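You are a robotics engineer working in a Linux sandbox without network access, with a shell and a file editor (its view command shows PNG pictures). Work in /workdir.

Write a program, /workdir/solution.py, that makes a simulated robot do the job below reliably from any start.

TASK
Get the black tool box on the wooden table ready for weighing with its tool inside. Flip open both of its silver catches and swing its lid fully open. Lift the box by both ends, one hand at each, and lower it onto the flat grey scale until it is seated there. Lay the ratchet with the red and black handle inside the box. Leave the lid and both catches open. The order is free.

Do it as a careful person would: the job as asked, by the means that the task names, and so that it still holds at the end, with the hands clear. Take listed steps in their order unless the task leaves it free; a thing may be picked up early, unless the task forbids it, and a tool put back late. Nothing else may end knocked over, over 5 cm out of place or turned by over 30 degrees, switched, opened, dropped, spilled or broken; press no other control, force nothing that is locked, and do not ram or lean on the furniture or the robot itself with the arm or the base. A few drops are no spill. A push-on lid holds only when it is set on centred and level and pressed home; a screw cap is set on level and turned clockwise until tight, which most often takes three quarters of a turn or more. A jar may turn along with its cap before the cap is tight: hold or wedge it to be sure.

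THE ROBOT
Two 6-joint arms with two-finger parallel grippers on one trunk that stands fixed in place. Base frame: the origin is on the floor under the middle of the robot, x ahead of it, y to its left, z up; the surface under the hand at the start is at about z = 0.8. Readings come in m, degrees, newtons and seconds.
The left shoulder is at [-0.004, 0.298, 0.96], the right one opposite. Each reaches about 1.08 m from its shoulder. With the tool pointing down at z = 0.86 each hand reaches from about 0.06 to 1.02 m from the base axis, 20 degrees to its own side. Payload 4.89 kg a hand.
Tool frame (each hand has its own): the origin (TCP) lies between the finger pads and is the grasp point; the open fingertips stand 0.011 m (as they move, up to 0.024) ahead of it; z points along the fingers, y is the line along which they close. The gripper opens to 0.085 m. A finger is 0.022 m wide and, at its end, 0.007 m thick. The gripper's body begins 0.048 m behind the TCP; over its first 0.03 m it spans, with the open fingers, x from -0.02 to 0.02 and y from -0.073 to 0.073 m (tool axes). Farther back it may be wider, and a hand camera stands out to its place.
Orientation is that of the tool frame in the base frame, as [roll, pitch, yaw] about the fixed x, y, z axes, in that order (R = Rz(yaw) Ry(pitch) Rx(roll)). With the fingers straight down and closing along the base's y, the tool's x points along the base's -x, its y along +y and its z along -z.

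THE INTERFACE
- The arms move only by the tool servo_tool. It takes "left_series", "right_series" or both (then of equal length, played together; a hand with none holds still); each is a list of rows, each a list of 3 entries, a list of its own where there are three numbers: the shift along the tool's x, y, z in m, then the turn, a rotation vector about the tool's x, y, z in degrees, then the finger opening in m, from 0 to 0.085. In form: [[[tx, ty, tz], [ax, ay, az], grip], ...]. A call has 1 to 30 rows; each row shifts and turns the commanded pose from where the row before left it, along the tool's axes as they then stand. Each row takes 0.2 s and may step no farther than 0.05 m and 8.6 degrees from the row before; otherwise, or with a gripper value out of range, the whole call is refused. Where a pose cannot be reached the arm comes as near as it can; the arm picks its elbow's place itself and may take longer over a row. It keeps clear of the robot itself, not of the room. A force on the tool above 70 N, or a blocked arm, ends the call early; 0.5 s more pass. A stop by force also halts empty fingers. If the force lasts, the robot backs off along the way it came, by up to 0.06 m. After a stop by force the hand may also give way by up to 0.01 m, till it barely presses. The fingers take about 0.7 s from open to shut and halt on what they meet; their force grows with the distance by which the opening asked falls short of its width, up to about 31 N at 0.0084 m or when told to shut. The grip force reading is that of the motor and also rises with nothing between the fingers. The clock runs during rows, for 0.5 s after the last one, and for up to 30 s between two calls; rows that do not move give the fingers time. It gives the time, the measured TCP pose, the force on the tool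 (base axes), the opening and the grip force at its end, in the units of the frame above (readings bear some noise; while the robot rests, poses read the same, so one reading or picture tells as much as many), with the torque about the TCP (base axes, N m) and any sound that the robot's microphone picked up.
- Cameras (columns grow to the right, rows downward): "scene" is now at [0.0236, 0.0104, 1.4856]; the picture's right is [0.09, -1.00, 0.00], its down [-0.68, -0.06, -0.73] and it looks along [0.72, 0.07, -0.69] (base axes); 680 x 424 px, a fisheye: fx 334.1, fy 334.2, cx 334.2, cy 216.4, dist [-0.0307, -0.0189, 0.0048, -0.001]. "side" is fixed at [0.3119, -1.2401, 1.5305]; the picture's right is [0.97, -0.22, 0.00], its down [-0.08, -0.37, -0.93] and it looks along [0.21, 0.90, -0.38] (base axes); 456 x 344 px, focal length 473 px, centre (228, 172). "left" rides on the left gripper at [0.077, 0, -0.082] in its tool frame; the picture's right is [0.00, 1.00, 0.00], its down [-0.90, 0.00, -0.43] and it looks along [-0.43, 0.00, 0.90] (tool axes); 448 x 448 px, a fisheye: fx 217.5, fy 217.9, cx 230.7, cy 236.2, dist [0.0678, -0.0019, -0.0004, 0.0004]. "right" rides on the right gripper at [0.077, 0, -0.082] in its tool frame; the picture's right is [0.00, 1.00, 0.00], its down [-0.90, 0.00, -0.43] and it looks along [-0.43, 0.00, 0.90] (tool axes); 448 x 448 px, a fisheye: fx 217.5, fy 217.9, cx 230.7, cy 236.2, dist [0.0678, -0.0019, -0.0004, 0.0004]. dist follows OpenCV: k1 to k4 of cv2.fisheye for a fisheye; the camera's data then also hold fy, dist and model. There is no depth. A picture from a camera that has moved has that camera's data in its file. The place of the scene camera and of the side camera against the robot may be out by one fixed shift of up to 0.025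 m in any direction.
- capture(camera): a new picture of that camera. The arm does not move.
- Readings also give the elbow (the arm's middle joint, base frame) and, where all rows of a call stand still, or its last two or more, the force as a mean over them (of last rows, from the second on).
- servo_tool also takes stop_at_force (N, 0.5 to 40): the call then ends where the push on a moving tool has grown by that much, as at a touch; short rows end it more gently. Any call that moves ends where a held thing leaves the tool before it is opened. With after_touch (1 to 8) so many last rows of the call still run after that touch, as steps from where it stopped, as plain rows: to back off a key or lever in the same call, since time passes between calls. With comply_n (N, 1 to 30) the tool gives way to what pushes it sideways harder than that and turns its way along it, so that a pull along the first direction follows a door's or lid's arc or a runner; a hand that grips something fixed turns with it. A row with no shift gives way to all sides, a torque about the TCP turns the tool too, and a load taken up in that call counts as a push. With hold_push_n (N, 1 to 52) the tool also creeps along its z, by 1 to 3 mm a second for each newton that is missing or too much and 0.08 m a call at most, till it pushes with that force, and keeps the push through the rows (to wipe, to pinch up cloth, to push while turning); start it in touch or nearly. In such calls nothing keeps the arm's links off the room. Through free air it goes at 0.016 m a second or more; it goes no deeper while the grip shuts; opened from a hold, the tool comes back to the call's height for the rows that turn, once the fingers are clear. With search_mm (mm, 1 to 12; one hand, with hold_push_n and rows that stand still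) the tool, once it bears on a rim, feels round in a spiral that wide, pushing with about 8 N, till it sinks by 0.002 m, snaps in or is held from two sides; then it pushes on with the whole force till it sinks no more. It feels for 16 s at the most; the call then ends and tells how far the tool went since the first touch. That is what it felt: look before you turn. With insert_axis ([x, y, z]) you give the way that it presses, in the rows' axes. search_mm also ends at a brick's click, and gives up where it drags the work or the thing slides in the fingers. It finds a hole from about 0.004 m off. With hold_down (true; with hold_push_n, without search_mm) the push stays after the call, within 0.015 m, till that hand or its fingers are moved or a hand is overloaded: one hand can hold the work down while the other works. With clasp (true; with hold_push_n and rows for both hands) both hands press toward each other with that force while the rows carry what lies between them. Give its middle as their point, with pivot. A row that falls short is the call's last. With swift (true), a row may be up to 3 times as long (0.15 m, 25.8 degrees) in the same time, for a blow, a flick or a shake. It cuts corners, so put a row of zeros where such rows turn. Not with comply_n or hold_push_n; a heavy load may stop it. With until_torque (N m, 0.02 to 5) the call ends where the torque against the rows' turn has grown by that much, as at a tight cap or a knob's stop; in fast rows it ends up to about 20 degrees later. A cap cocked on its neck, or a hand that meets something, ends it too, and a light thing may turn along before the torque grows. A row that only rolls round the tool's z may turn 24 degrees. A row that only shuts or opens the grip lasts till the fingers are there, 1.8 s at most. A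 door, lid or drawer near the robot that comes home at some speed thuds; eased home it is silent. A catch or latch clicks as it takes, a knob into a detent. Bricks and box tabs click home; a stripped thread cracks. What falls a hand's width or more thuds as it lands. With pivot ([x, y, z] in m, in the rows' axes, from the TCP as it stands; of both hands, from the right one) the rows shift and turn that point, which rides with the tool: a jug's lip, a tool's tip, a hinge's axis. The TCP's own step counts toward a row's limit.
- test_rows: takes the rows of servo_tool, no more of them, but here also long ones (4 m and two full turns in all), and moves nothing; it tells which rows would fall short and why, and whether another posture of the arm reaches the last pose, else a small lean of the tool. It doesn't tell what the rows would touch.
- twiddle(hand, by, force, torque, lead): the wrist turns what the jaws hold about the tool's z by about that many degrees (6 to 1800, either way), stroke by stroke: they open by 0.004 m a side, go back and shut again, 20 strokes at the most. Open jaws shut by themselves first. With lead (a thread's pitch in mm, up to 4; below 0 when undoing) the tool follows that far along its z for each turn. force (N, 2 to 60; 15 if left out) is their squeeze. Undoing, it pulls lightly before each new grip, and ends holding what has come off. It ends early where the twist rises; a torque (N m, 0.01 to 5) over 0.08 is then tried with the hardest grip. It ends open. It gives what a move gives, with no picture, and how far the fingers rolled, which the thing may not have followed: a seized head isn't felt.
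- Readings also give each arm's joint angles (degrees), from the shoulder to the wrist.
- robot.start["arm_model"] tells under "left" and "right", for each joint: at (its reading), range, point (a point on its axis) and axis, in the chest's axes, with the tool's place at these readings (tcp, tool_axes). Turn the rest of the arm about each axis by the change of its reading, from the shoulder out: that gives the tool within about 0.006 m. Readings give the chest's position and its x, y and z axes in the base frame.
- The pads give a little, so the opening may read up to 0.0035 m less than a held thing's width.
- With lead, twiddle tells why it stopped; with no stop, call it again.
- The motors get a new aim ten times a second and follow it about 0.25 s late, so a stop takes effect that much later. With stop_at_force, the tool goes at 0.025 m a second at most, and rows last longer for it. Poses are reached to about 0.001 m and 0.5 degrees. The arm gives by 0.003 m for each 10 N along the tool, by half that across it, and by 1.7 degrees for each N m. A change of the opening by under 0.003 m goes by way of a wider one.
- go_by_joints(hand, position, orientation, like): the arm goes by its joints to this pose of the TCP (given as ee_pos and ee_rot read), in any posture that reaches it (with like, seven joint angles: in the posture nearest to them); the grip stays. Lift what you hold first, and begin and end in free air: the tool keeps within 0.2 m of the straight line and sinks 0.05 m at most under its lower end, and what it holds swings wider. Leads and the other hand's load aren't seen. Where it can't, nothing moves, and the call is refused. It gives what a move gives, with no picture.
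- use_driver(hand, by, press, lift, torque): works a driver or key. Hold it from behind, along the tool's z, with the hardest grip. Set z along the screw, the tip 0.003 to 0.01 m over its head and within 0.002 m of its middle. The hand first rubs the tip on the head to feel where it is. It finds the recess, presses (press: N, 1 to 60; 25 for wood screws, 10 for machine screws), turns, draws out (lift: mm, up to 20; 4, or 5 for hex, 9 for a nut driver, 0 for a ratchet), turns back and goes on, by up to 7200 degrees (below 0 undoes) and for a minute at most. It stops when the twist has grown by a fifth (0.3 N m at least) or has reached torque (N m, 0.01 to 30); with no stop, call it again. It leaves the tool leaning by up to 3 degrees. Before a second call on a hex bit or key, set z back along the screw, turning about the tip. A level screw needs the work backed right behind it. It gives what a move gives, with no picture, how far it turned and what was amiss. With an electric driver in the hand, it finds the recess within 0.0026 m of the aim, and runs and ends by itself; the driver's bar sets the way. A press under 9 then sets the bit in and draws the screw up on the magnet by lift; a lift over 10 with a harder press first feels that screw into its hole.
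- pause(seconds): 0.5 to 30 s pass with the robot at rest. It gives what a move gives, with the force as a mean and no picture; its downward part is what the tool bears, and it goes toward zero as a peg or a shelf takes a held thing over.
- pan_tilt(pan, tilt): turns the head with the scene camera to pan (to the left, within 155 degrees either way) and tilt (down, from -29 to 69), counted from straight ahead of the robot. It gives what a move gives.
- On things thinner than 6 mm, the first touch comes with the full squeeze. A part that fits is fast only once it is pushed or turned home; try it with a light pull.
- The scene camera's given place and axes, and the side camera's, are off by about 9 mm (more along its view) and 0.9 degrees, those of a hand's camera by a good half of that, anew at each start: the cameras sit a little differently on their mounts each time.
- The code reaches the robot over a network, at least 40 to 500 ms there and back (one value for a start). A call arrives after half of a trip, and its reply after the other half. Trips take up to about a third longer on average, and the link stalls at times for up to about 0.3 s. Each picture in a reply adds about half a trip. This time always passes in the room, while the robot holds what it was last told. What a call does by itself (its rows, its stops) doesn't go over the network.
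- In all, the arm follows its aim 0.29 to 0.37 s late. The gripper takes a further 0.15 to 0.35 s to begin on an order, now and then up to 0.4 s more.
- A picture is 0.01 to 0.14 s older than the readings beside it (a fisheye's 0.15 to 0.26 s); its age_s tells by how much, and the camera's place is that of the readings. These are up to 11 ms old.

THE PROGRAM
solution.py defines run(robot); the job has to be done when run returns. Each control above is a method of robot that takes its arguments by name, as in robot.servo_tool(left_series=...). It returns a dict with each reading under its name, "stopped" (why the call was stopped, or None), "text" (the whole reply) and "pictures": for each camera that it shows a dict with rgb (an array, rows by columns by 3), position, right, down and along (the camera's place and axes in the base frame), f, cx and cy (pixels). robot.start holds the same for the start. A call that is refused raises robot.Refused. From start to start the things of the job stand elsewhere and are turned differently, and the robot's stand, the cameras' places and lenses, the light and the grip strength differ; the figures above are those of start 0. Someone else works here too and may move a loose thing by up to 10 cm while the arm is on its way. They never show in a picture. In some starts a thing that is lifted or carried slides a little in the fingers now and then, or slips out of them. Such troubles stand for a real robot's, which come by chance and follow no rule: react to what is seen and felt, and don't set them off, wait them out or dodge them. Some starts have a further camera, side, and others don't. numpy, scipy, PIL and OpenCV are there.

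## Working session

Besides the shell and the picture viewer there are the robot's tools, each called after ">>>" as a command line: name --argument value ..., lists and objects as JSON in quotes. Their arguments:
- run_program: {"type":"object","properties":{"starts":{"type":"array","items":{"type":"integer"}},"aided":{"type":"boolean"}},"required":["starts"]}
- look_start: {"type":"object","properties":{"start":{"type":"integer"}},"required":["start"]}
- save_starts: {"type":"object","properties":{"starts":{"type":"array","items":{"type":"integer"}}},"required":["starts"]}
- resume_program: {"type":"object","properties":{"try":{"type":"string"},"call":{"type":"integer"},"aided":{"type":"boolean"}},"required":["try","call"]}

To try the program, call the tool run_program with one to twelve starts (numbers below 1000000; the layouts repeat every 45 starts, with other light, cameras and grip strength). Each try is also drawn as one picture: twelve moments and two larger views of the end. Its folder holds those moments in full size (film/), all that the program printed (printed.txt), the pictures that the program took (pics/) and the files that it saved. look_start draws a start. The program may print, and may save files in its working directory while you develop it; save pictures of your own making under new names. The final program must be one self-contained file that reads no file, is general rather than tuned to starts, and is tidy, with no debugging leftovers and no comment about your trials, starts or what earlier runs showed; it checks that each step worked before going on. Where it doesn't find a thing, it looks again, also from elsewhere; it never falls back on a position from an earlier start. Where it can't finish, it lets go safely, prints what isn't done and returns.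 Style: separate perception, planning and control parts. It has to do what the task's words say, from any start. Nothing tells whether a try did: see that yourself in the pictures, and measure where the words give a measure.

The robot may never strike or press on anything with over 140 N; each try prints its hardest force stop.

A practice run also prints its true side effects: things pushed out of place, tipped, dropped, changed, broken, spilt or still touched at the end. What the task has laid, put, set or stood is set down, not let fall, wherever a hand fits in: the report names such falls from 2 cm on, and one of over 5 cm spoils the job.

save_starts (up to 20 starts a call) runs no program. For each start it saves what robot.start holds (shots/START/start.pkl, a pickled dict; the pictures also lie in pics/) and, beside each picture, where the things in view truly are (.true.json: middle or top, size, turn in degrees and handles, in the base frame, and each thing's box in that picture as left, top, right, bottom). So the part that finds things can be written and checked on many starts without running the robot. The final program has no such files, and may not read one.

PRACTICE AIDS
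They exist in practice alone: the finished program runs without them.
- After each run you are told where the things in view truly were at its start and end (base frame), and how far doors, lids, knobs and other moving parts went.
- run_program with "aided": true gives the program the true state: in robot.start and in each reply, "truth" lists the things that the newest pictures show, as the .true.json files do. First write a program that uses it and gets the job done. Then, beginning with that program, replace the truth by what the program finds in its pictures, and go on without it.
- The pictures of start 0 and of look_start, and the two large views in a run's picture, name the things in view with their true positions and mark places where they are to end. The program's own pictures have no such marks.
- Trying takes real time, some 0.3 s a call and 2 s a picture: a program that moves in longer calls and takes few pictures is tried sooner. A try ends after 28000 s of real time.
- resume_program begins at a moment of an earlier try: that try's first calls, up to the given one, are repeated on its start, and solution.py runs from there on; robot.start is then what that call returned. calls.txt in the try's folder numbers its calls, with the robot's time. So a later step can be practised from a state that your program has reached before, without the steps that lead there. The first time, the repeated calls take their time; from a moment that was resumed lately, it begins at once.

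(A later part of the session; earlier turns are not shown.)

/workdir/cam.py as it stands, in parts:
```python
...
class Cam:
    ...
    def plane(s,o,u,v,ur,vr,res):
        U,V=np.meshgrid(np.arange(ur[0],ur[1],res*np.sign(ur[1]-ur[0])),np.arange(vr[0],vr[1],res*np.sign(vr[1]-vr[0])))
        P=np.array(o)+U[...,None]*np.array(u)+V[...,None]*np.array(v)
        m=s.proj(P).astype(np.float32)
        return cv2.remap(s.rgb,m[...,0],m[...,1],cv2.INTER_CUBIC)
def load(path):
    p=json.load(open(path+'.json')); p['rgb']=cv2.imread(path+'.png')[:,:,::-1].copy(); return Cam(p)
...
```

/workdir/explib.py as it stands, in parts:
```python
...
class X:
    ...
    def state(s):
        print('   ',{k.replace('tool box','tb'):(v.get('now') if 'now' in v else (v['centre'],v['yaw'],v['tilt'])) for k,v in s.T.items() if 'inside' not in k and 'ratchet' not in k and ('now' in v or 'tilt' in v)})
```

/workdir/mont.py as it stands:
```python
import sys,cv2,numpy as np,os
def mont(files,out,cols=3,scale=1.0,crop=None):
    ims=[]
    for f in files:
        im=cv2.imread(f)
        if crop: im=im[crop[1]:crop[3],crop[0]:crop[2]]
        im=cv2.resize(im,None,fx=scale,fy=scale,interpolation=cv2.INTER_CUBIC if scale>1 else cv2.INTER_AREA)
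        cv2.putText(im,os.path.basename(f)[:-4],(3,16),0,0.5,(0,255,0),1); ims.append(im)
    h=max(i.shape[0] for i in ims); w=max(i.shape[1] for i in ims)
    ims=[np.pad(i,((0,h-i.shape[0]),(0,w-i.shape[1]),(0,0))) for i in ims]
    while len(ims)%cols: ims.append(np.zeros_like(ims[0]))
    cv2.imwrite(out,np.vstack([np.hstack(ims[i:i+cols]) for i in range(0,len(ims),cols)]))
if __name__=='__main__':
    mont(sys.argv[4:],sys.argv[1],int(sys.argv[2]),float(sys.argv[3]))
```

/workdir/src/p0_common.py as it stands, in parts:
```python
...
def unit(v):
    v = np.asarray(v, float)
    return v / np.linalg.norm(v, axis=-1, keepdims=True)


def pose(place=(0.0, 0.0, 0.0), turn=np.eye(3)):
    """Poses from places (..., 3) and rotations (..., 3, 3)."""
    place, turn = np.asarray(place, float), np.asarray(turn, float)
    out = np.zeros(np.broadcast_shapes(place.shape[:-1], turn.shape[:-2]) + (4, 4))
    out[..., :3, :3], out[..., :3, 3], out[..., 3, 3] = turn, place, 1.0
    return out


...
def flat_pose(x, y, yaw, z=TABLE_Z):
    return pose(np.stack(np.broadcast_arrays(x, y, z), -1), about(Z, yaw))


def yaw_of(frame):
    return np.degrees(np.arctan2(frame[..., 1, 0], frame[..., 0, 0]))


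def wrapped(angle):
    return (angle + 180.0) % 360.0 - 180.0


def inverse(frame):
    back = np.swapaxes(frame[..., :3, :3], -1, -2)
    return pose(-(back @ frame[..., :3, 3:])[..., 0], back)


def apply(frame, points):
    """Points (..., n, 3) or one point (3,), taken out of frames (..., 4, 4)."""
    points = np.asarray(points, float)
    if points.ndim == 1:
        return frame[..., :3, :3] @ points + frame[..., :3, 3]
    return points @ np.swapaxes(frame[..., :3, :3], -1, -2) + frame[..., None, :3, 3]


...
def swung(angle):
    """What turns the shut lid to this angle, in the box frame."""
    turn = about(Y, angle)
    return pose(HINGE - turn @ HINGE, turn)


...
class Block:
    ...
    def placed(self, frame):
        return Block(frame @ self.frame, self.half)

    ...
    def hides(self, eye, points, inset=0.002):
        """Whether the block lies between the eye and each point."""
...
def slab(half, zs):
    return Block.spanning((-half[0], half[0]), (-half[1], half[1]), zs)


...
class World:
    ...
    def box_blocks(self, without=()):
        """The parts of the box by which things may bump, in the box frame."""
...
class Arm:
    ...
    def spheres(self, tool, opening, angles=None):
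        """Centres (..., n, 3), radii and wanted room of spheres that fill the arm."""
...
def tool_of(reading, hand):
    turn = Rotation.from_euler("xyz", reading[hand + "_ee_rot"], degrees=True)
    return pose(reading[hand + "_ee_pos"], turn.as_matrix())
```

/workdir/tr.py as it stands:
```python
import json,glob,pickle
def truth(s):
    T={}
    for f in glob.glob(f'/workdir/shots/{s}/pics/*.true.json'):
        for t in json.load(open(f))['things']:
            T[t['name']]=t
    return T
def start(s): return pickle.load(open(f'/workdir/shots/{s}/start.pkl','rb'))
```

View /workdir/pics/a.png

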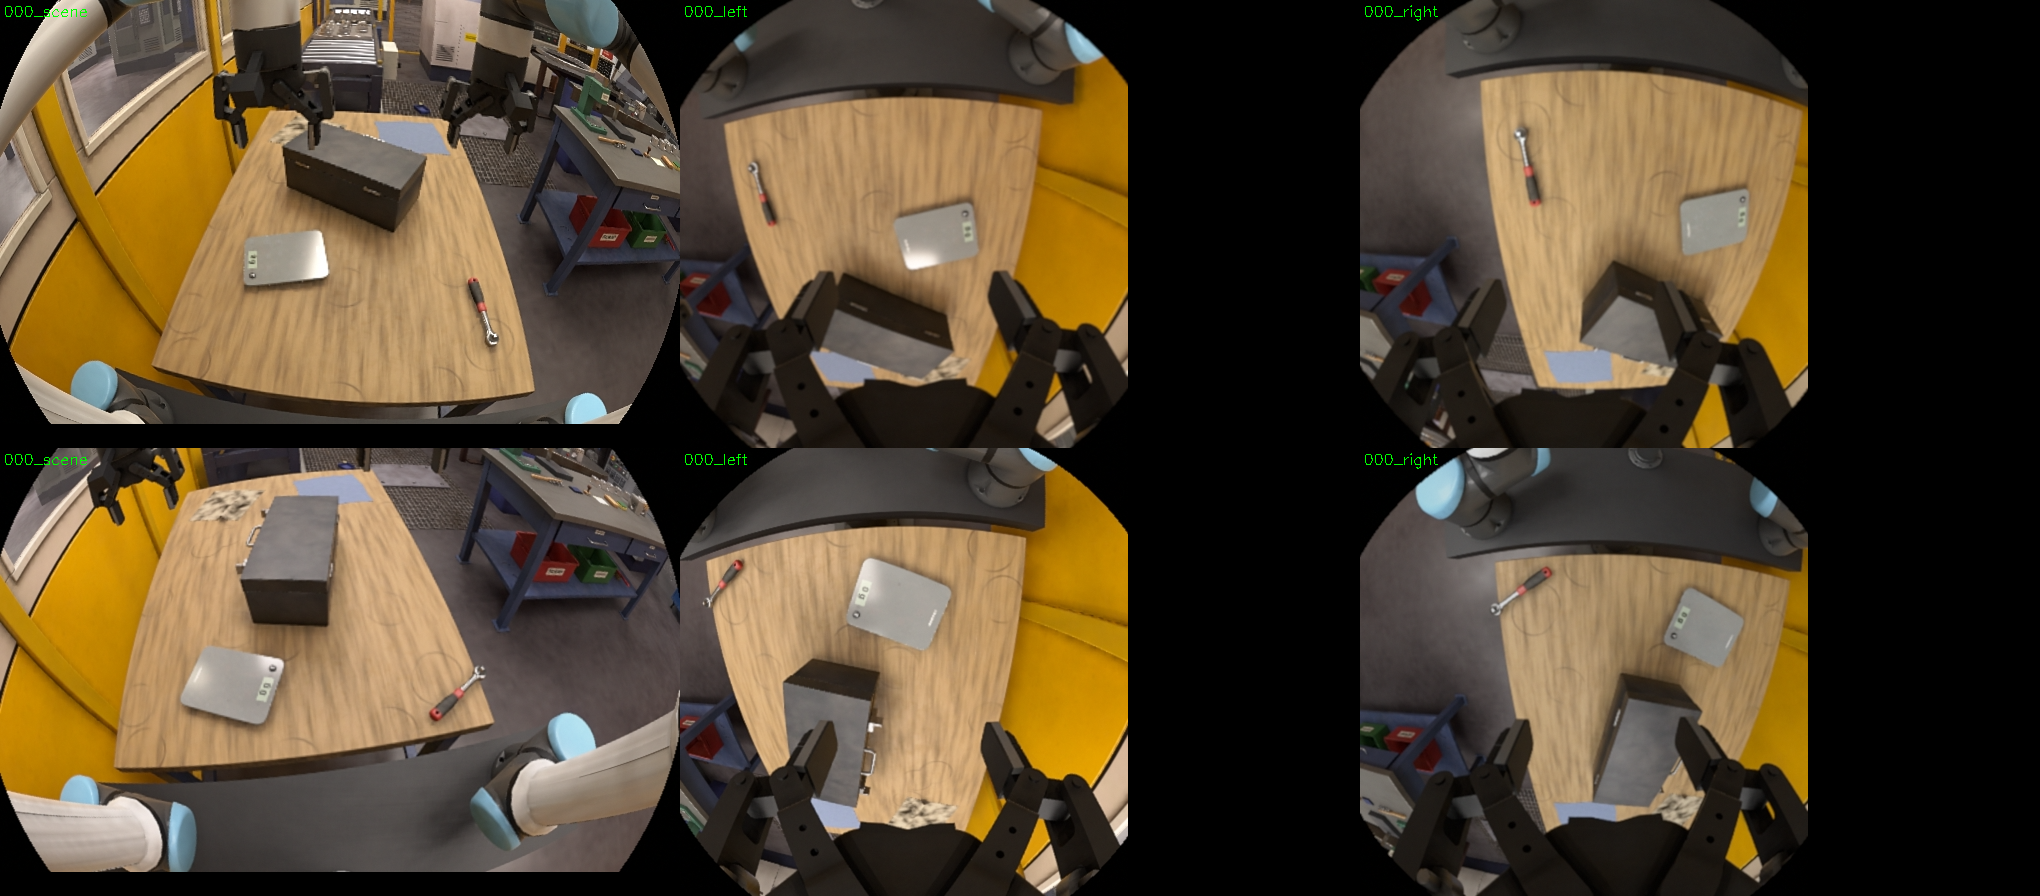

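```bash
cd /workdir; cat > g5.py <<'E'
from tr import *
for s in range(45):
    T=truth(s); f=lambda n:('%5.2f %5.2f %4.0f'%(*T[n]['centre'][:2],T[n]['yaw']) if n in T else '      ---       ')
    print('%2d'%s,'|',f('tool box'),'|',f('parts scale'),'|',f('ratchet'),'|',[k for k in T if 'tool box' not in k and k not in('parts scale','ratchet')])
E
python3 g5.py; python3 - <<'E'
import pickle
r=pickle.load(open('/workdir/shots/0/start.pkl','rb'))
print(r.keys()); print({k:(v if k!='rgb' else v.shape) for k,v in r['pictures']['left'].items()})
E
```

```text
 0 |  0.88  0.01  151 |  0.57  0.18 -166 |  0.43 -0.33 -172 | []
 1 |  0.75  0.27   59 |  0.38  0.23  164 |  0.41 -0.17  128 | []
 2 |  0.68  0.31  144 |  0.32  0.08  -63 |  0.57 -0.16   51 | []
 3 |  0.83  0.15   32 |  0.46  0.11  173 |  0.45 -0.13   -2 | []
 4 |  0.90  0.06   33 |  0.52  0.18  -85 |  0.53 -0.15  -85 | []
 5 |  0.74 -0.01 -102 |  0.39  0.18  -21 |  0.29 -0.33  -60 | []
 6 |  0.63  0.21   -4 |  0.33  0.17 -163 |  0.49 -0.17  150 | []
 7 |  0.79  0.12    6 |  0.48  0.41    4 |  0.55  0.09  125 | []
 8 |  0.93 -0.17   85 |  0.97  0.18  -47 |  0.64  0.28  103 | []
 9 |  0.89  0.16 -162 |  0.60  0.12  -89 |  0.38 -0.33  179 | []
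10 |  0.66  0.14 -177 |  0.31  0.07 -140 |  0.35 -0.17  137 | []
11 |  0.81  0.24  -90 |  0.43  0.19   52 |  0.70 -0.27  105 | []
12 |  0.67 -0.18   -6 |  0.34 -0.18 -138 |  0.37 -0.37 -177 | []
13 |  0.82  0.10 -153 |  0.40  0.04 -154 |  0.43 -0.18  -13 | []
14 |  0.94  0.16   19 |  0.66  0.47  171 |  0.46  0.05  -30 | []
15 |  0.95  0.30  177 |  0.64  0.37   65 |  0.56 -0.02   74 | []
16 |  0.86 -0.00   -2 |  0.58 -0.10 -108 |  0.70 -0.33  -95 | ['parts scale tare button']
17 |  0.92 -0.11   76 |  0.93  0.20   16 |  0.67  0.27  -64 | []
18 |  0.76 -0.17  164 |  1.11 -0.30 -110 |  0.98  0.12   72 | []
19 |  0.91  0.25   -2 |  0.56  0.39 -129 |  0.76 -0.20  -98 | []
20 |  0.86  0.12   -5 |  0.52  0.23   99 |  0.59 -0.15  124 | []
21 |  0.84  0.09 -170 |  0.57  0.03  160 |  0.40 -0.30 -158 | []
22 |  0.89 -0.05   12 |  0.59  0.07  -64 |  0.66 -0.32  -57 | []
23 |  0.69  0.04   85 |  0.33  0.12  141 |  0.30 -0.18 -180 | []
24 |  0.86  0.19   -5 |  0.49  0.27   59 |  0.48 -0.23   66 | []
25 |  0.90  0.30   95 |  0.48  0.28  155 |  0.42 -0.24  141 | []
26 |  0.89  0.16   18 |  0.55  0.24  104 |  0.50 -0.17   18 | []
27 |  0.85  0.07 -154 |  0.51  0.33  -87 |  0.50 -0.23  111 | ['parts scale tare button']
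28 |  0.90  0.29  -29 |  0.49  0.25  174 |  0.49 -0.00  177 | []
29 |  0.72 -0.12  -68 |  0.32  0.02   -1 |  0.55 -0.34    1 | []
30 |  0.84  0.25   29 |  0.49  0.07   33 |  0.81 -0.16 -149 | []
31 |  0.68  0.17    0 |  0.42  0.08  173 |  0.41 -0.34 -133 | []
32 |  0.87  0.04  -18 |  0.52  0.12  100 |  0.42 -0.12 -138 | []
33 |  0.81  0.05  161 |  0.38  0.07    8 |  0.58 -0.12  -71 | []
34 |  0.74  0.18   21 |  0.42  0.26   57 |  0.36 -0.19  167 | []
35 |  0.84 -0.08    2 |  0.54  0.01  -69 |  0.62 -0.28  -61 | []
36 |  0.76 -0.97  -97 |  0.85 -0.62   39 |  0.36 -0.58   88 | []
37 |  0.81  0.09   86 |  0.46  0.19  171 |  0.33 -0.01 -168 | []
38 |  0.70  0.15  158 |  0.35 -0.02   86 |  0.37 -0.29 -150 | []
39 |  0.76  0.13   13 |  0.46 -0.04   99 |  0.31 -0.32   42 | []
40 |  0.73 -0.07   27 |  0.39  0.10  128 |  0.35 -0.20 -161 | []
41 |  0.71  0.07  114 |  0.30  0.13   39 |  0.56 -0.31 -102 | []
42 |  0.91  0.28  -18 |  0.56  0.19  127 |  0.48 -0.15  169 | []
43 |  0.91  0.30   21 |  0.57  0.42    8 |  0.49 -0.21   79 | []
44 |  0.90  0.23  144 |  0.56  0.00  170 |  0.54 -0.25  -18 | []
dict_keys(['stopped', 'text', 'clock', 'left_ee_pos', 'left_ee_rot', 'left_contact_force', 'left_wrist_torque', 'left_width', 'left_gripper_force', 'left_joint angles', 'left_elbow', 'right_ee_pos', 'right_ee_rot', 'right_contact_force', 'right_wrist_torque', 'right_width', 'right_gripper_force', 'right_joint angles', 'right_elbow', 'chest position', 'chest axes', 'head pan, tilt', 'pictures', 'arm_model'])
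{'position': array([0.2973, 0.1035, 1.361 ]), 'right': array([5.e-04, 1.e+00, 2.e-03]), 'down': array([ 0.9028, -0.0013,  0.4302]), 'along': array([ 0.4302,  0.0017, -0.9028]), 'f': 217.5, 'cx': 230.7, 'cy': 236.2, 'fy': 217.9, 'dist': array([ 0.0678, -0.0019, -0.0004,  0.0004]), 'model': 'fisheye', 'age_s': 0.182, 'rgb': (448, 448, 3)}
```

```bash
cd /workdir; python3 mont.py pics/a.png 3 1.3 runs/004_start6/pics/005_left.png runs/004_start6/pics/007_left.png runs/005_start31/pics/005_left.png runs/005_start31/pics/034_left.png runs/005_start31/pics/051_left.png runs/005_start31/pics/054_right.png
```

```text
(no output)
```

View /workdir/pics/a.png

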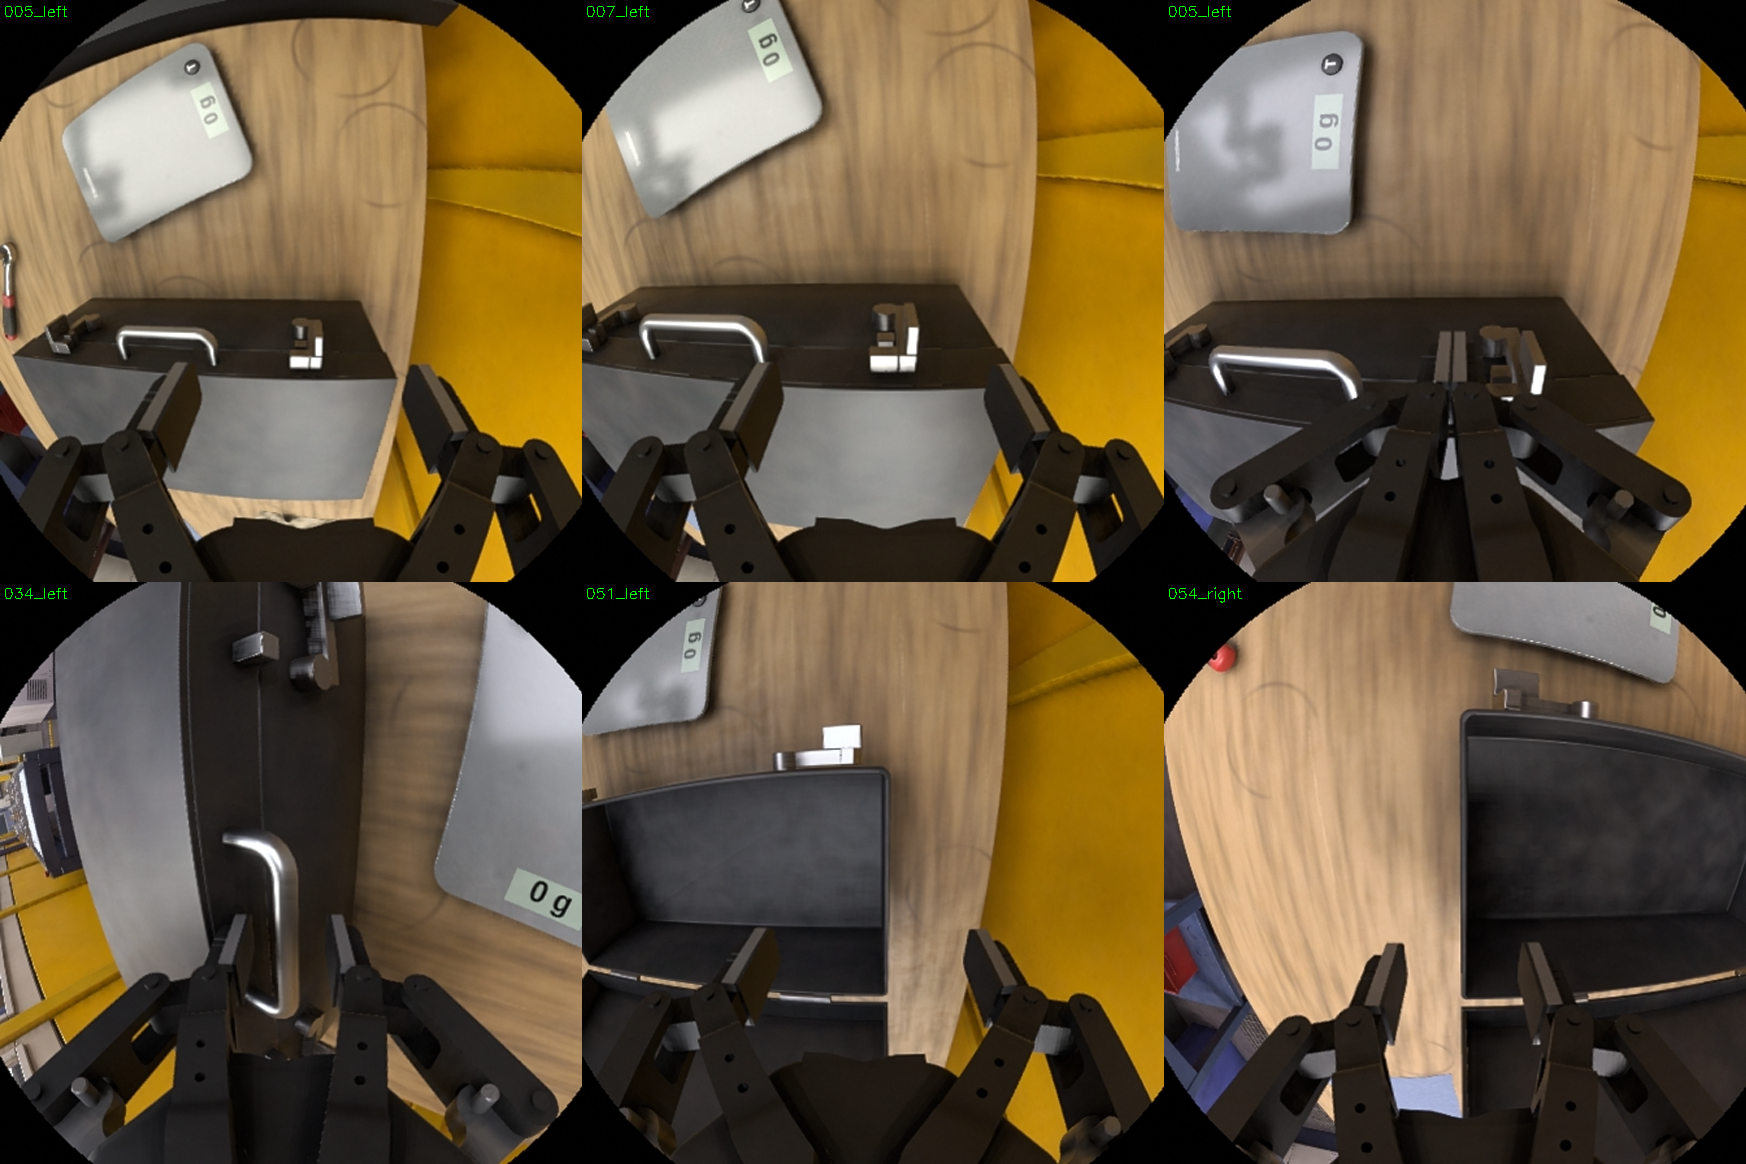

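```bash
cd /workdir; cat > src/p1_perception.py <<'E'


# =============================================================================
# Perception
# =============================================================================

CAMERAS = ("scene", "left", "right")
WOOD, GREY, DARK, RED, YELLOW, BRIGHTNESS = range(6)


def ramp(value, low, high):
    """0 at low and 1 at high, which may lie either way round."""
    return np.clip((value - low) / (high - low), 0.0, 1.0)


def lattice(xs, ys, z=0.0):
    return np.stack(np.broadcast_arrays(*np.meshgrid(xs, ys), z), -1).reshape(-1, 3)


def patch(half, count):
    """Points that cover a level rectangle."""
    return lattice(np.linspace(-half[0], half[0], count[0]), np.linspace(-half[1], half[1], count[1]))


def border(half, count):
    """Points along the sides of a level rectangle."""
    points = patch(half, count)
    return points[(np.abs(points[:, :2]) > np.asarray(half) - 1e-9).any(1)]


def colour_features(rgb):
    """Redness, yellowness and brightness, all as logarithms."""
    red, green, blue = np.moveaxis(np.log(np.asarray(rgb, np.float32) + 8), -1, 0)
    return red - green, green - blue, (red + green + blue) / 3


class View:
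    """One fisheye picture, with the robot masked out and its colours classed."""

    def __init__(self, camera, picture, bulk, wood=None):
        axes = np.column_stack([picture["right"], picture["down"], picture["along"]])
        self.camera = camera
        self.stated = pose(picture["position"], Rotation.from_matrix(axes).as_matrix())
        self.eye = self.stated
        self.focal = np.array([picture["f"], picture.get("fy", picture["f"])])
        self.centre = np.array([picture["cx"], picture["cy"]])
        self.distortion = np.asarray(picture["dist"], float)
        self.rgb = np.asarray(picture["rgb"], np.float32)
        self.open = self._open_pixels(*bulk)
        features = colour_features(cv2.GaussianBlur(self.rgb, (0, 0), 0.7))
        self.wood = self._wood_colour(features) if wood is None else wood
        self.classes = self._classes(features)

    def _bent(self, angle):
        return angle * (1 + angle ** 2 * np.polyval(self.distortion[::-1], angle ** 2))

    def pixels(self, points, eye=None):
        local = apply(inverse(self.eye if eye is None else eye), points)
        across = np.hypot(local[..., 0], local[..., 1]) + 1e-12
        angle = np.arctan2(across, local[..., 2])
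        radius = np.where(angle < 1.4, self._bent(angle), 10.0)
        return self.centre + self.focal * local[..., :2] * (radius / across)[..., None]

    def rays(self, pixels):
        flat = (pixels - self.centre) / self.focal
        radius = np.linalg.norm(flat, axis=-1, keepdims=True) + 1e-12
        angles = np.linspace(0.0, 1.4, 200)
        angle = np.interp(radius, self._bent(angles), angles)
        return np.concatenate([np.sin(angle) * flat / radius, np.cos(angle)], -1) @ self.eye[:3, :3].T

    def _coarse_rays(self):
        rows, columns = self.rgb.shape[:2]
        return self.rays(np.stack(np.meshgrid(np.arange(1.5, columns, 4), np.arange(1.5, rows, 4)), -1))

    def _open_pixels(self, centres, radii):
        """1 where the picture shows the room, 0 on the robot and outside the lens."""
        ways = centres - self.eye[:3, 3]
        distances = np.linalg.norm(ways, axis=1)
        apart_enough = distances > radii + 0.02
        cones = np.arcsin(radii[apart_enough] / distances[apart_enough]) + 0.05
        covered = (self._coarse_rays() @ unit(ways[apart_enough]).T > np.cos(cones)).any(-1)
        covered = cv2.resize(covered.astype(np.uint8), self.rgb.shape[1::-1], interpolation=cv2.INTER_NEAREST)
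        unlit = (cv2.blur(self.rgb, (5, 5)).max(-1) < 4).astype(np.uint8)
        regions = cv2.connectedComponents(unlit)[1]
        corners = regions[[0, 0, -1, -1], [0, -1, 0, -1]]
        outside = cv2.dilate(np.isin(regions, corners[corners > 0]).astype(np.uint8), np.ones((15, 15)))
        return ((covered | outside) == 0).astype(np.float32)

    def _wood_colour(self, features):
        """The most common of the colours that may be the table's."""
        redness, yellowness, brightness = features
        likely = ((self.open > 0) & (np.abs(redness - 0.21) < 0.2)
                  & (np.abs(yellowness - 0.32) < 0.2) & (brightness > 4.2))
        samples = np.stack([redness[likely], yellowness[likely], brightness[likely]], -1)
        counts, *bins = np.histogram2d(samples[:, 0], samples[:, 1], 20, [(0.01, 0.41), (0.12, 0.52)])
        peak = np.unravel_index(cv2.blur(counts, (3, 3)).argmax(), counts.shape)
        near = np.abs(samples[:, :2] - [bins[0][peak[0]], bins[1][peak[1]]] - 0.01).max(1) < 0.06
        return np.median(samples[near], 0) if near.sum() > 2000 else None

    def _classes(self, features):
        reference = (0.19, 0.28, 5.0) if self.wood is None else self.wood
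        redness, yellowness, brightness = (own - base for own, base in zip(features, reference))
        warmth = redness + yellowness
        lit = ramp(brightness, -0.95, -0.65)
        neutral = ramp(warmth, -0.14, -0.26) * ramp(warmth, -0.72, -0.6)
        red = ramp(redness, 0.2, 0.45) * ramp(yellowness, 0.15, 0.0)
        wood = ramp(warmth, -0.26, -0.14) * ramp(redness, 0.25, 0.15) * ramp(yellowness, 0.35, 0.2)
        return np.stack([wood * lit, neutral * lit, (1 - lit) * (1 - red) * ramp(yellowness, 0.6, 0.3),
                         red, ramp(yellowness, 0.4, 0.8), brightness], -1).astype(np.float32)

    @staticmethod
    def sample(image, pixels):
        """Values of an image between its pixels; 0 outside it."""
        flat = pixels.reshape(-1, 2).astype(np.float32)
        padded = np.pad(flat, ((0, -len(flat) % 1024 + 1024), (0, 0))).reshape(-1, 1024, 2)
        values = cv2.remap(image, padded, None, cv2.INTER_LINEAR)
        return values.reshape(-1, *image.shape[2:])[:len(flat)].reshape(pixels.shape[:-1] + image.shape[2:])

    def sees(self, points, blocks=()):
        seen = self.sample(self.open, self.pixels(points)) > 0.99
        for block in blocks:
            seen &= ~block.hides(self.eye[:3, 3], points)
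        return seen

    def classes_at(self, points):
        return self.sample(self.classes, self.pixels(points))


class Chart:
    """The colour classes of some views, drawn onto a square of one level plane."""

    def __init__(self, views, middle, z, reach, cell, blocks=()):
        ticks = np.arange(-reach, reach + cell / 2, cell)
        self.corner, self.cell, self.size = np.asarray(middle[:2]) - reach, cell, len(ticks)
        self.points = lattice(middle[0] + ticks, middle[1] + ticks, z)
        total, weights = 0.0, 1e-9
        for view in views:
            distance = np.linalg.norm(self.points - view.eye[:3, 3], axis=1)
            weight = view.sees(self.points, blocks) * (view.focal[0] / distance) ** 2
            total, weights = total + weight[:, None] * view.classes_at(self.points), weights + weight
        self.classes = (total / weights[:, None]).astype(np.float32)
        self.seen = weights > 1e-6

    def cells(self, points):
        index = np.clip(np.rint((points[..., :2] - self.corner) / self.cell).astype(int), 0, self.size - 1)
        return index[..., 1] * self.size + index[..., 0]

    def mean(self, values, frames, points):
        """The mean of one value a cell under points that ride with each frame."""
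        return values[self.cells(apply(frames, points))].mean(-1)


def best_fits(rate, places, yaws, step, count=1):
    """The best rated (rating, x, y, yaw) on a grid, each refined and apart from the others."""
    grid = np.array([(x, y, yaw) for x, y in places[:, :2] for yaw in yaws], float)
    ratings = np.concatenate([rate(flat_pose(*part.T)) for part in np.array_split(grid, len(grid) // 4000 + 1)])
    steps = np.array([step, step, yaws[1] - yaws[0]])
    around = np.array(list(itertools.product((0, -0.5, 0.5, -1, 1), repeat=3)))
    found = []
    for _ in range(count):
        best = grid[ratings.argmax()]
        ratings[(np.abs(grid - best) < 2.5 * steps).all(1)] = -np.inf
        for shrink in (1, 0.5, 0.25, 0.12):
            trials = best + around * steps * shrink
            rated = rate(flat_pose(*trials.T))
            best = trials[rated > rated.max() - 1e-4].mean(0)
        found.append((rated.max(), *best))
    return sorted(found, reverse=True)


def find_table(views):
    """The rectangle that holds the most wood, turned so that the fence is at its +y."""
    chart = Chart(views, (0.7, 0.0), TABLE_Z, 1.8, 0.015)
    wood = chart.classes[:, WOOD] - 0.3 * chart.seen
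    inside, outside = patch(np.subtract(TABLE_HALF, 0.02), (14, 10)), border(np.add(TABLE_HALF, 0.04), (14, 10))
    places = lattice(np.arange(0.3, 1.3, 0.05), np.arange(-1.2, 1.21, 0.05))
    rating, x, y, yaw = best_fits(lambda at: chart.mean(wood, at, inside) - 0.5 * chart.mean(wood, at, outside),
                                  places, np.arange(0, 180, 10), 0.05)[0]
    if rating < 0.15:
        return None
    frames = flat_pose(x, y, [yaw, yaw + 180])
    beyond = patch((TABLE_HALF[0], 0.05), (14, 3)) + (TABLE_HALF[1] + 0.1) * Y
    return frames[chart.mean(chart.classes[:, YELLOW], frames, beyond).argmax()]


def on_table(table, points, inset=0.0):
    return (np.abs(apply(inverse(table), points)[..., :2]) < np.subtract(TABLE_HALF, inset)).all(-1)


def table_places(table, inset, step):
    return apply(table, lattice(*[np.arange(inset - half, half - inset, step) for half in TABLE_HALF]))


def box_guesses(views, table, height):
    """Poses at which a block of the box's size would hide the most of the table."""
    layers = []
    for z in (0.0, height / 2, height):
        chart = Chart(views[:1], table[:3, 3], TABLE_Z + z, 0.8, 0.01)
        evidence = 0.0
        for view in views:
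            eye, classes = view.eye[:3, 3], view.classes_at(chart.points)
            behind = eye + (chart.points - eye) * (eye[2] - TABLE_Z) / (eye[2] - TABLE_Z - z)
            boxlike = (classes[:, DARK] + (z == height) * classes[:, GREY]) * on_table(table, behind)
            evidence = evidence + view.sees(chart.points) * (boxlike - 2 * classes[:, [WOOD, YELLOW]].sum(1))
        layers.append(evidence)
    evidence, inside = np.mean(layers, 0), patch(np.subtract(BOX_HALF, 0.005), (7, 13))
    fits = best_fits(lambda at: chart.mean(evidence, at, inside),
                     table_places(table, 0.09, 0.025), np.arange(0, 180, 10), 0.025, count=3)
    return [flat_pose(*fit[1:]) for fit in fits]


def handle_contrast(views, box):
    """How clearly the lid's bright bar stands out at the front of the box."""
    bar = LID_BAR + np.linspace(-0.03, 0.03, 9)[:, None] * Y
    total = 0.0
    for view in views:
        points = apply(box, bar)
        seen = view.sees(points, [SHUT_BOX.placed(box)])
        if seen.sum() < 4:
            continue
        across = unit(np.cross(box[:3, 1], points[4] - view.eye[:3, 3]))
        strip = points[seen, None] + np.linspace(-0.02, 0.02, 41)[:, None] * across
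        profile = view.sample(view.rgb, view.pixels(strip)).mean(0)[:, 2]
        ridges = [np.log((profile[i - 1:i + 2].mean() + 8) / (max(profile[i - 10:i - 3].min(), profile[i + 4:i + 11].min()) + 8))
                  for i in range(12, 29)]
        total = max(total, max(ridges))
    return total


def find_scale(views, world, near=None):
    """The grey rectangle, turned so that its dark button lies where it belongs."""
    middle, reach, cell = (world.table[:3, 3], 0.8, 0.005) if near is None else (near[:3, 3], 0.3, 0.003)
    hiding = [block.placed(world.box) for block in world.box_blocks()] if world.box is not None else []
    chart = Chart(views, middle, TABLE_Z + 0.8 * SCALE_TOP, reach, cell, hiding)
    grey = chart.classes[:, GREY] - chart.classes[:, WOOD]
    inside, rim = patch(np.subtract(SCALE_HALF, 0.015), (6, 8)), border(np.subtract(SCALE_HALF, 0.004), (9, 11))
    outside = border(np.add(SCALE_HALF, 0.006), (9, 11))

    def rate(at):
        return (2 * chart.mean(grey, at, inside) + chart.mean(grey, at, rim) - chart.mean(grey, at, outside)) / 4

    places = table_places(world.table, 0.06, 0.02)
    places = places[np.abs(places - middle)[:, :2].max(1) < reach - 0.14]
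    rating, x, y, yaw = best_fits(rate, places, np.arange(0, 180, 10), 0.02)[0]
    if rating < 0.45:
        return None
    frames = flat_pose(x, y, [yaw, yaw + 180])
    if near is not None:
        return frames[np.abs(wrapped(yaw_of(frames) - yaw_of(near))).argmin()]
    spot = TARE + patch((0.012, 0.012), (7, 7))
    brightness = chart.classes[chart.cells(apply(frames, spot)), BRIGHTNESS]
    return frames[(np.median(brightness, 1) - np.sort(brightness, 1)[:, :4].mean(1)).argmax()]


def find_ratchet(views, middle, reach, floor, blocks=()):
    """The red cap and collar with black between them and bare metal beyond."""
    chart = Chart(views, middle, floor + 0.013, reach, 0.002 if reach < 0.4 else 0.003, blocks)
    red, wood = chart.classes[:, RED], chart.classes[:, WOOD]
    cap, collar = (patch((0.007, 0.006), (4, 3)) + x * X for x in (-0.091, -0.009))
    grip, shaft = (patch((0.026, 0.005), (8, 3)) + x * X for x in (-0.051, 0.05))

    def rate(at):
        ends = np.sqrt(chart.mean(red, at, cap) * chart.mean(red, at, collar))
        return ends - 0.3 * (chart.mean(red + wood, at, grip) + chart.mean(red + wood, at, shaft))

    reddest = np.argsort(-red)[:600]
    places = np.unique(np.round(chart.points[reddest[red[reddest] > 0.3]] / 0.009), axis=0) * 0.009
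    if not len(places):
        return None
    rating, x, y, yaw = best_fits(rate, places, np.arange(0, 360, 6), 0.009)[0]
    return flat_pose(x, y, yaw, floor) if rating > 0.2 else None


def edge_samples(block, eye, spacing, creases):
    """Points on a block's outline as seen from the eye, and on the edges of its top.

    Gives the points, the edges' directions, ways into the face that is seen
    and whether each point lies on the outline.
    """
    local = apply(inverse(block.frame), eye)
    rows = []
    for along, (first, second) in enumerate(((2, 1), (2, 0), (0, 1))):
        for signs in itertools.product((1, -1), repeat=2):
            facing = [sign * local[axis] > block.half[axis] for sign, axis in zip(signs, (first, second))]
            outline = facing[0] != facing[1]
            if not (outline or creases and all(facing) and first == 2):
                continue
            normals = [sign * np.eye(3)[axis] for sign, axis in zip(signs, (first, second))]
            inward = -normals[0] - normals[1] if outline else -normals[1]
            length = block.half[along] - spacing / 2
            for place in np.linspace(-length, length, int(2 * length / spacing) + 1 if length > 0 else 0):
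                rows.append([*((normals[0] + normals[1]) * block.half + place * np.eye(3)[along]),
                             *np.eye(3)[along], *inward, outline])
    rows, turn = np.reshape(rows, (-1, 10)), block.frame[:3, :3].T
    return apply(block.frame, rows[:, :3]), rows[:, 3:6] @ turn, rows[:, 6:9] @ turn, rows[:, 9] > 0


@dataclass
class Edges:
    """Where one view shows the edges of one thing."""
    view: View
    thing: str
    points: np.ndarray          # in the thing's frame
    normals: np.ndarray         # in the picture
    pixels: np.ndarray
    spread: np.ndarray          # px
    sought: int


def find_edges(view, thing, frame, parts, hiding, reach):
    """Looks across each expected edge, up to reach (m) away, for the real one."""
    eye = apply(inverse(frame), view.eye[:3, 3])
    found = [edge_samples(part, eye, 0.04 if thing == "table" else 0.015, part is SHUT_BOX) for part in parts]
    points, along, inward, outline = (np.concatenate(column) for column in zip(*found))
    keep = view.sees(apply(frame, points), hiding)
    if thing == "table":
        keep &= points[:, 2] > -0.001
    points, along, inward, outline = points[keep], along[keep], inward[keep], outline[keep]
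    middle, ahead, within = (view.pixels(apply(frame, points + 0.002 * way)) for way in (0, along, inward))
    tangents = unit(ahead - middle)
    normals = tangents[:, ::-1] * (1, -1)
    normals *= -np.sign(((within - middle) * normals).sum(1, keepdims=True))
    zoom = view.focal[0] / np.linalg.norm(points - eye, axis=1)
    window = np.clip(reach * zoom, 2.0, 30.0)[:, None]
    offsets = np.arange(-34.0, 34.1, 0.5)
    scan = middle[:, None] + offsets[:, None] * normals[:, None]
    colours = np.mean([view.sample(view.rgb, scan + s * tangents[:, None]) for s in (-1.5, 0, 1.5)], 0)
    classes, clear = view.sample(view.classes, scan), view.sample(view.open, scan) > 0.99
    own = classes[..., WOOD] if thing == "table" else classes[..., DARK] + classes[..., GREY]
    own = np.where(outline[:, None], own, classes[..., BRIGHTNESS] / 0.6)
    slope = np.linalg.norm(colours[:, 9:-7] - colours[:, 7:-9], axis=-1)
    strength = slope * ramp(own[:, 3:-13] - own[:, 13:-3], 0.3, 0.7) * clear[:, 3:-13] * clear[:, 13:-3]
    strength *= ramp(np.abs(offsets[8:-8]) / window, 1.0, 0.8) * (1 - 0.015 * np.abs(offsets[8:-8]))
    around = np.clip(strength.argmax(1)[:, None] + np.arange(-2, 3), 0, slope.shape[1] - 1)
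    weights = np.take_along_axis(slope, around, 1) ** 2 + 1e-9
    offset = (offsets[8:-8][around] * weights).sum(1) / weights.sum(1)
    good = strength.max(1, initial=0) > 5
    return Edges(view, thing, points[good], normals[good], (middle + offset[:, None] * normals)[good],
                 np.hypot(1.3, 0.002 * zoom[good]), len(points))


class Tracker:
    """Poses of the table and the box and the cameras' mounting errors, estimated together.

    Each picture's edges update one Gaussian estimate, so views from different
    hand poses calibrate the cameras as the job goes on.
    """

    SLOTS = {"table": slice(0, 3), "box": slice(3, 6),
             "scene": slice(6, 12), "left": slice(12, 18), "right": slice(18, 24)}
    UNKNOWN = (0.03, 0.03, 5.0)
    MOUNTS = {"scene": [0.014] * 3 + [0.8] * 3, "left": [0.004] * 3 + [0.45] * 3, "right": [0.004] * 3 + [0.45] * 3}

    def __init__(self):
        self.state = np.zeros(24)
        self.covariance = np.diag(np.concatenate([self.UNKNOWN, self.UNKNOWN, *self.MOUNTS.values()]) ** 2)

    def copy(self):
        twin = Tracker()
        twin.state, twin.covariance = self.state.copy(), self.covariance.copy()
        return twin

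    def loosen(self, name, spread):
        slot = self.SLOTS[name]
        self.covariance[slot, slot] += np.diag(np.square(spread))

    def put(self, thing, frame):
        self.state[self.SLOTS[thing]] = (*frame[:2, 3], yaw_of(frame))
        self.loosen(thing, self.UNKNOWN)

    def frame(self, thing, z=TABLE_Z, state=None):
        return flat_pose(*(self.state if state is None else state)[self.SLOTS[thing]], z)

    def eye(self, view, state=None):
        error = (self.state if state is None else state)[self.SLOTS[view.camera]]
        return view.stated @ pose(error[:3], Rotation.from_rotvec(error[3:], degrees=True).as_matrix())

    def box_spread(self):
        """How far off the ends of the box may be."""
        variances = np.diag(self.covariance)[self.SLOTS["box"]]
        return np.sqrt(variances[:2].max() + variances[2] * np.radians(BOX_HALF[1]) ** 2)

    def _misses(self, edges, z, state):
        frame = self.frame(edges.thing, z if edges.thing == "box" else TABLE_Z, state)
        pixels = edges.view.pixels(apply(frame, edges.points), self.eye(edges.view, state))
        return ((pixels - edges.pixels) * edges.normals).sum(1)

    def _all_edges(self, views, world, z, reach):
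        top = slab(TABLE_HALF, (-0.03, 0.0))
        parts = [] if world.box is None else [BODY, LID.placed(swung(world.lid))] if world.lid else [SHUT_BOX]
        box = self.frame("box", z)
        hiding = [part.placed(box) for part in parts]
        for view in views:
            view.eye = self.eye(view)
            yield find_edges(view, "table", self.frame("table"), [top], hiding, reach)
            if parts:
                yield find_edges(view, "box", box, parts, hiding, reach)

    def update(self, views, world, reaches):
        """Fits the edges in the views; gives how many of the box's were met, and their share."""
        z = TABLE_Z if world.box is None else world.box[2, 3]
        prior, firmness = self.state.copy(), np.linalg.inv(self.covariance)
        for reach in reaches:
            found = list(self._all_edges(views, world, z, reach))
            slopes = [self._slopes(edges, z) for edges in found]
            misses = np.concatenate([self._misses(edges, z, self.state) for edges in found])
            slopes, spread = np.concatenate(slopes), np.concatenate([edges.spread for edges in found])
            step = np.zeros_like(prior)
            for tolerance in np.geomspace(max(reach * 200, 1.0), max(reach * 60, 0.7), 5):
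                weights = 1 / (1 + ((misses + slopes @ step) / tolerance) ** 2) / spread ** 2
                information = firmness + slopes.T @ (weights[:, None] * slopes)
                step = np.linalg.solve(information, firmness @ (prior - self.state) - slopes.T @ (weights * misses))
            self.state = self.state + step
        self.covariance = np.linalg.inv(information)
        for view in views:
            view.eye = self.eye(view)
        boxes = [edges for edges in found if edges.thing == "box"]
        met = sum((np.abs(self._misses(edges, z, self.state)) < edges.spread).sum() for edges in boxes)
        return met, met / max(1, sum(edges.sought for edges in boxes))

    def _slopes(self, edges, z):
        slopes = np.zeros((len(edges.points), len(self.state)))
        misses = self._misses(edges, z, self.state)
        for index in np.r_[self.SLOTS[edges.thing], self.SLOTS[edges.view.camera]]:
            nudged = self.state.copy()
            nudged[index] += 1e-4
            slopes[:, index] = (self._misses(edges, z, nudged) - misses) / 1e-4
        return slopes
E
cat > lib.py <<'E'
import glob,sys,time,pickle,json
exec(''.join(open(f).read() for f in sorted(glob.glob('/workdir/src/p*.py'))))
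from tr import truth,start
np.set_printoptions(precision=4,suppress=True,linewidth=200)
def bulk_of(r,arms):
    cs=[];rs=[]
    for h in HANDS:
        c,ra,_=arms[h].spheres(tool_of(r,h),min(r[h+'_width'],0.085)); cs.append(c); rs.append(ra)
    return np.concatenate(cs),np.concatenate(rs)
def tframe(T,n):
    t=T[n]; return flat_pose(t['centre'][0],t['centre'][1],t['yaw'])
def err(a,b,mod=360):
    if a is None: return '      None      '
    d=a[:2,3]-b[:2,3]; return '%5.1f %5.1f %5.1f'%(d[0]*1000,d[1]*1000,(yaw_of(a)-yaw_of(b)+mod/2)%mod-mod/2)
def show_classes(v):
    c=v.classes; im=c[...,WOOD,None]*[60,140,200]+c[...,GREY,None]*[200,200,200]+c[...,DARK,None]*[120,0,0]+c[...,RED,None]*[0,0,255]+c[...,YELLOW,None]*[0,255,255]
    im=im*v.open[...,None]+(1-v.open[...,None])*(0.5*v.rgb[...,::-1]+[0,60,0])
    return np.clip(im,0,255).astype(np.uint8)
def tile(ims,cols):
    h=max(i.shape[0] for i in ims); ims=[np.pad(i,((0,h-i.shape[0]),(0,0),(0,0))) for i in ims]
    rows=[np.hstack(ims[i:i+cols]) for i in range(0,len(ims),cols)]; w=max(r.shape[1] for r in rows)
    return np.vstack([np.pad(r,((0,0),(0,w-r.shape[1]),(0,0))) for r in rows])
E
cat > t1.py <<'E'
from lib import *
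ims=[]
for s in map(int,sys.argv[1:]):
    r=start(s); arms={h:Arm(h,r) for h in HANDS}; b=bulk_of(r,arms)
    for c in CAMERAS:
        t=time.time(); v=View(c,r['pictures'][c],b); print(s,c,v.wood,round(time.time()-t,2)); ims.append(show_classes(v))
cv2.imwrite('pics/a.png',tile(ims,3))
E
python3 t1.py 0 8 18 25
```

```text
0 scene [0.2077 0.3521 4.9955] 0.13
0 left [0.2257 0.3534 4.9632] 0.04
0 right [0.1914 0.3505 4.9907] 0.04
8 scene [0.22   0.3582 4.9869] 0.06
8 left [0.2014 0.3444 4.9023] 0.04
8 right [0.2031 0.3465 5.0236] 0.03
18 scene [0.2218 0.3457 4.6715] 0.06
18 left [0.2137 0.3314 5.0647] 0.04
18 right [0.2248 0.316  4.8796] 0.04
25 scene [0.2085 0.2422 5.106 ] 0.06
25 left [0.2014 0.2914 5.117 ] 0.04
25 right [0.1844 0.2488 5.1898] 0.04
```

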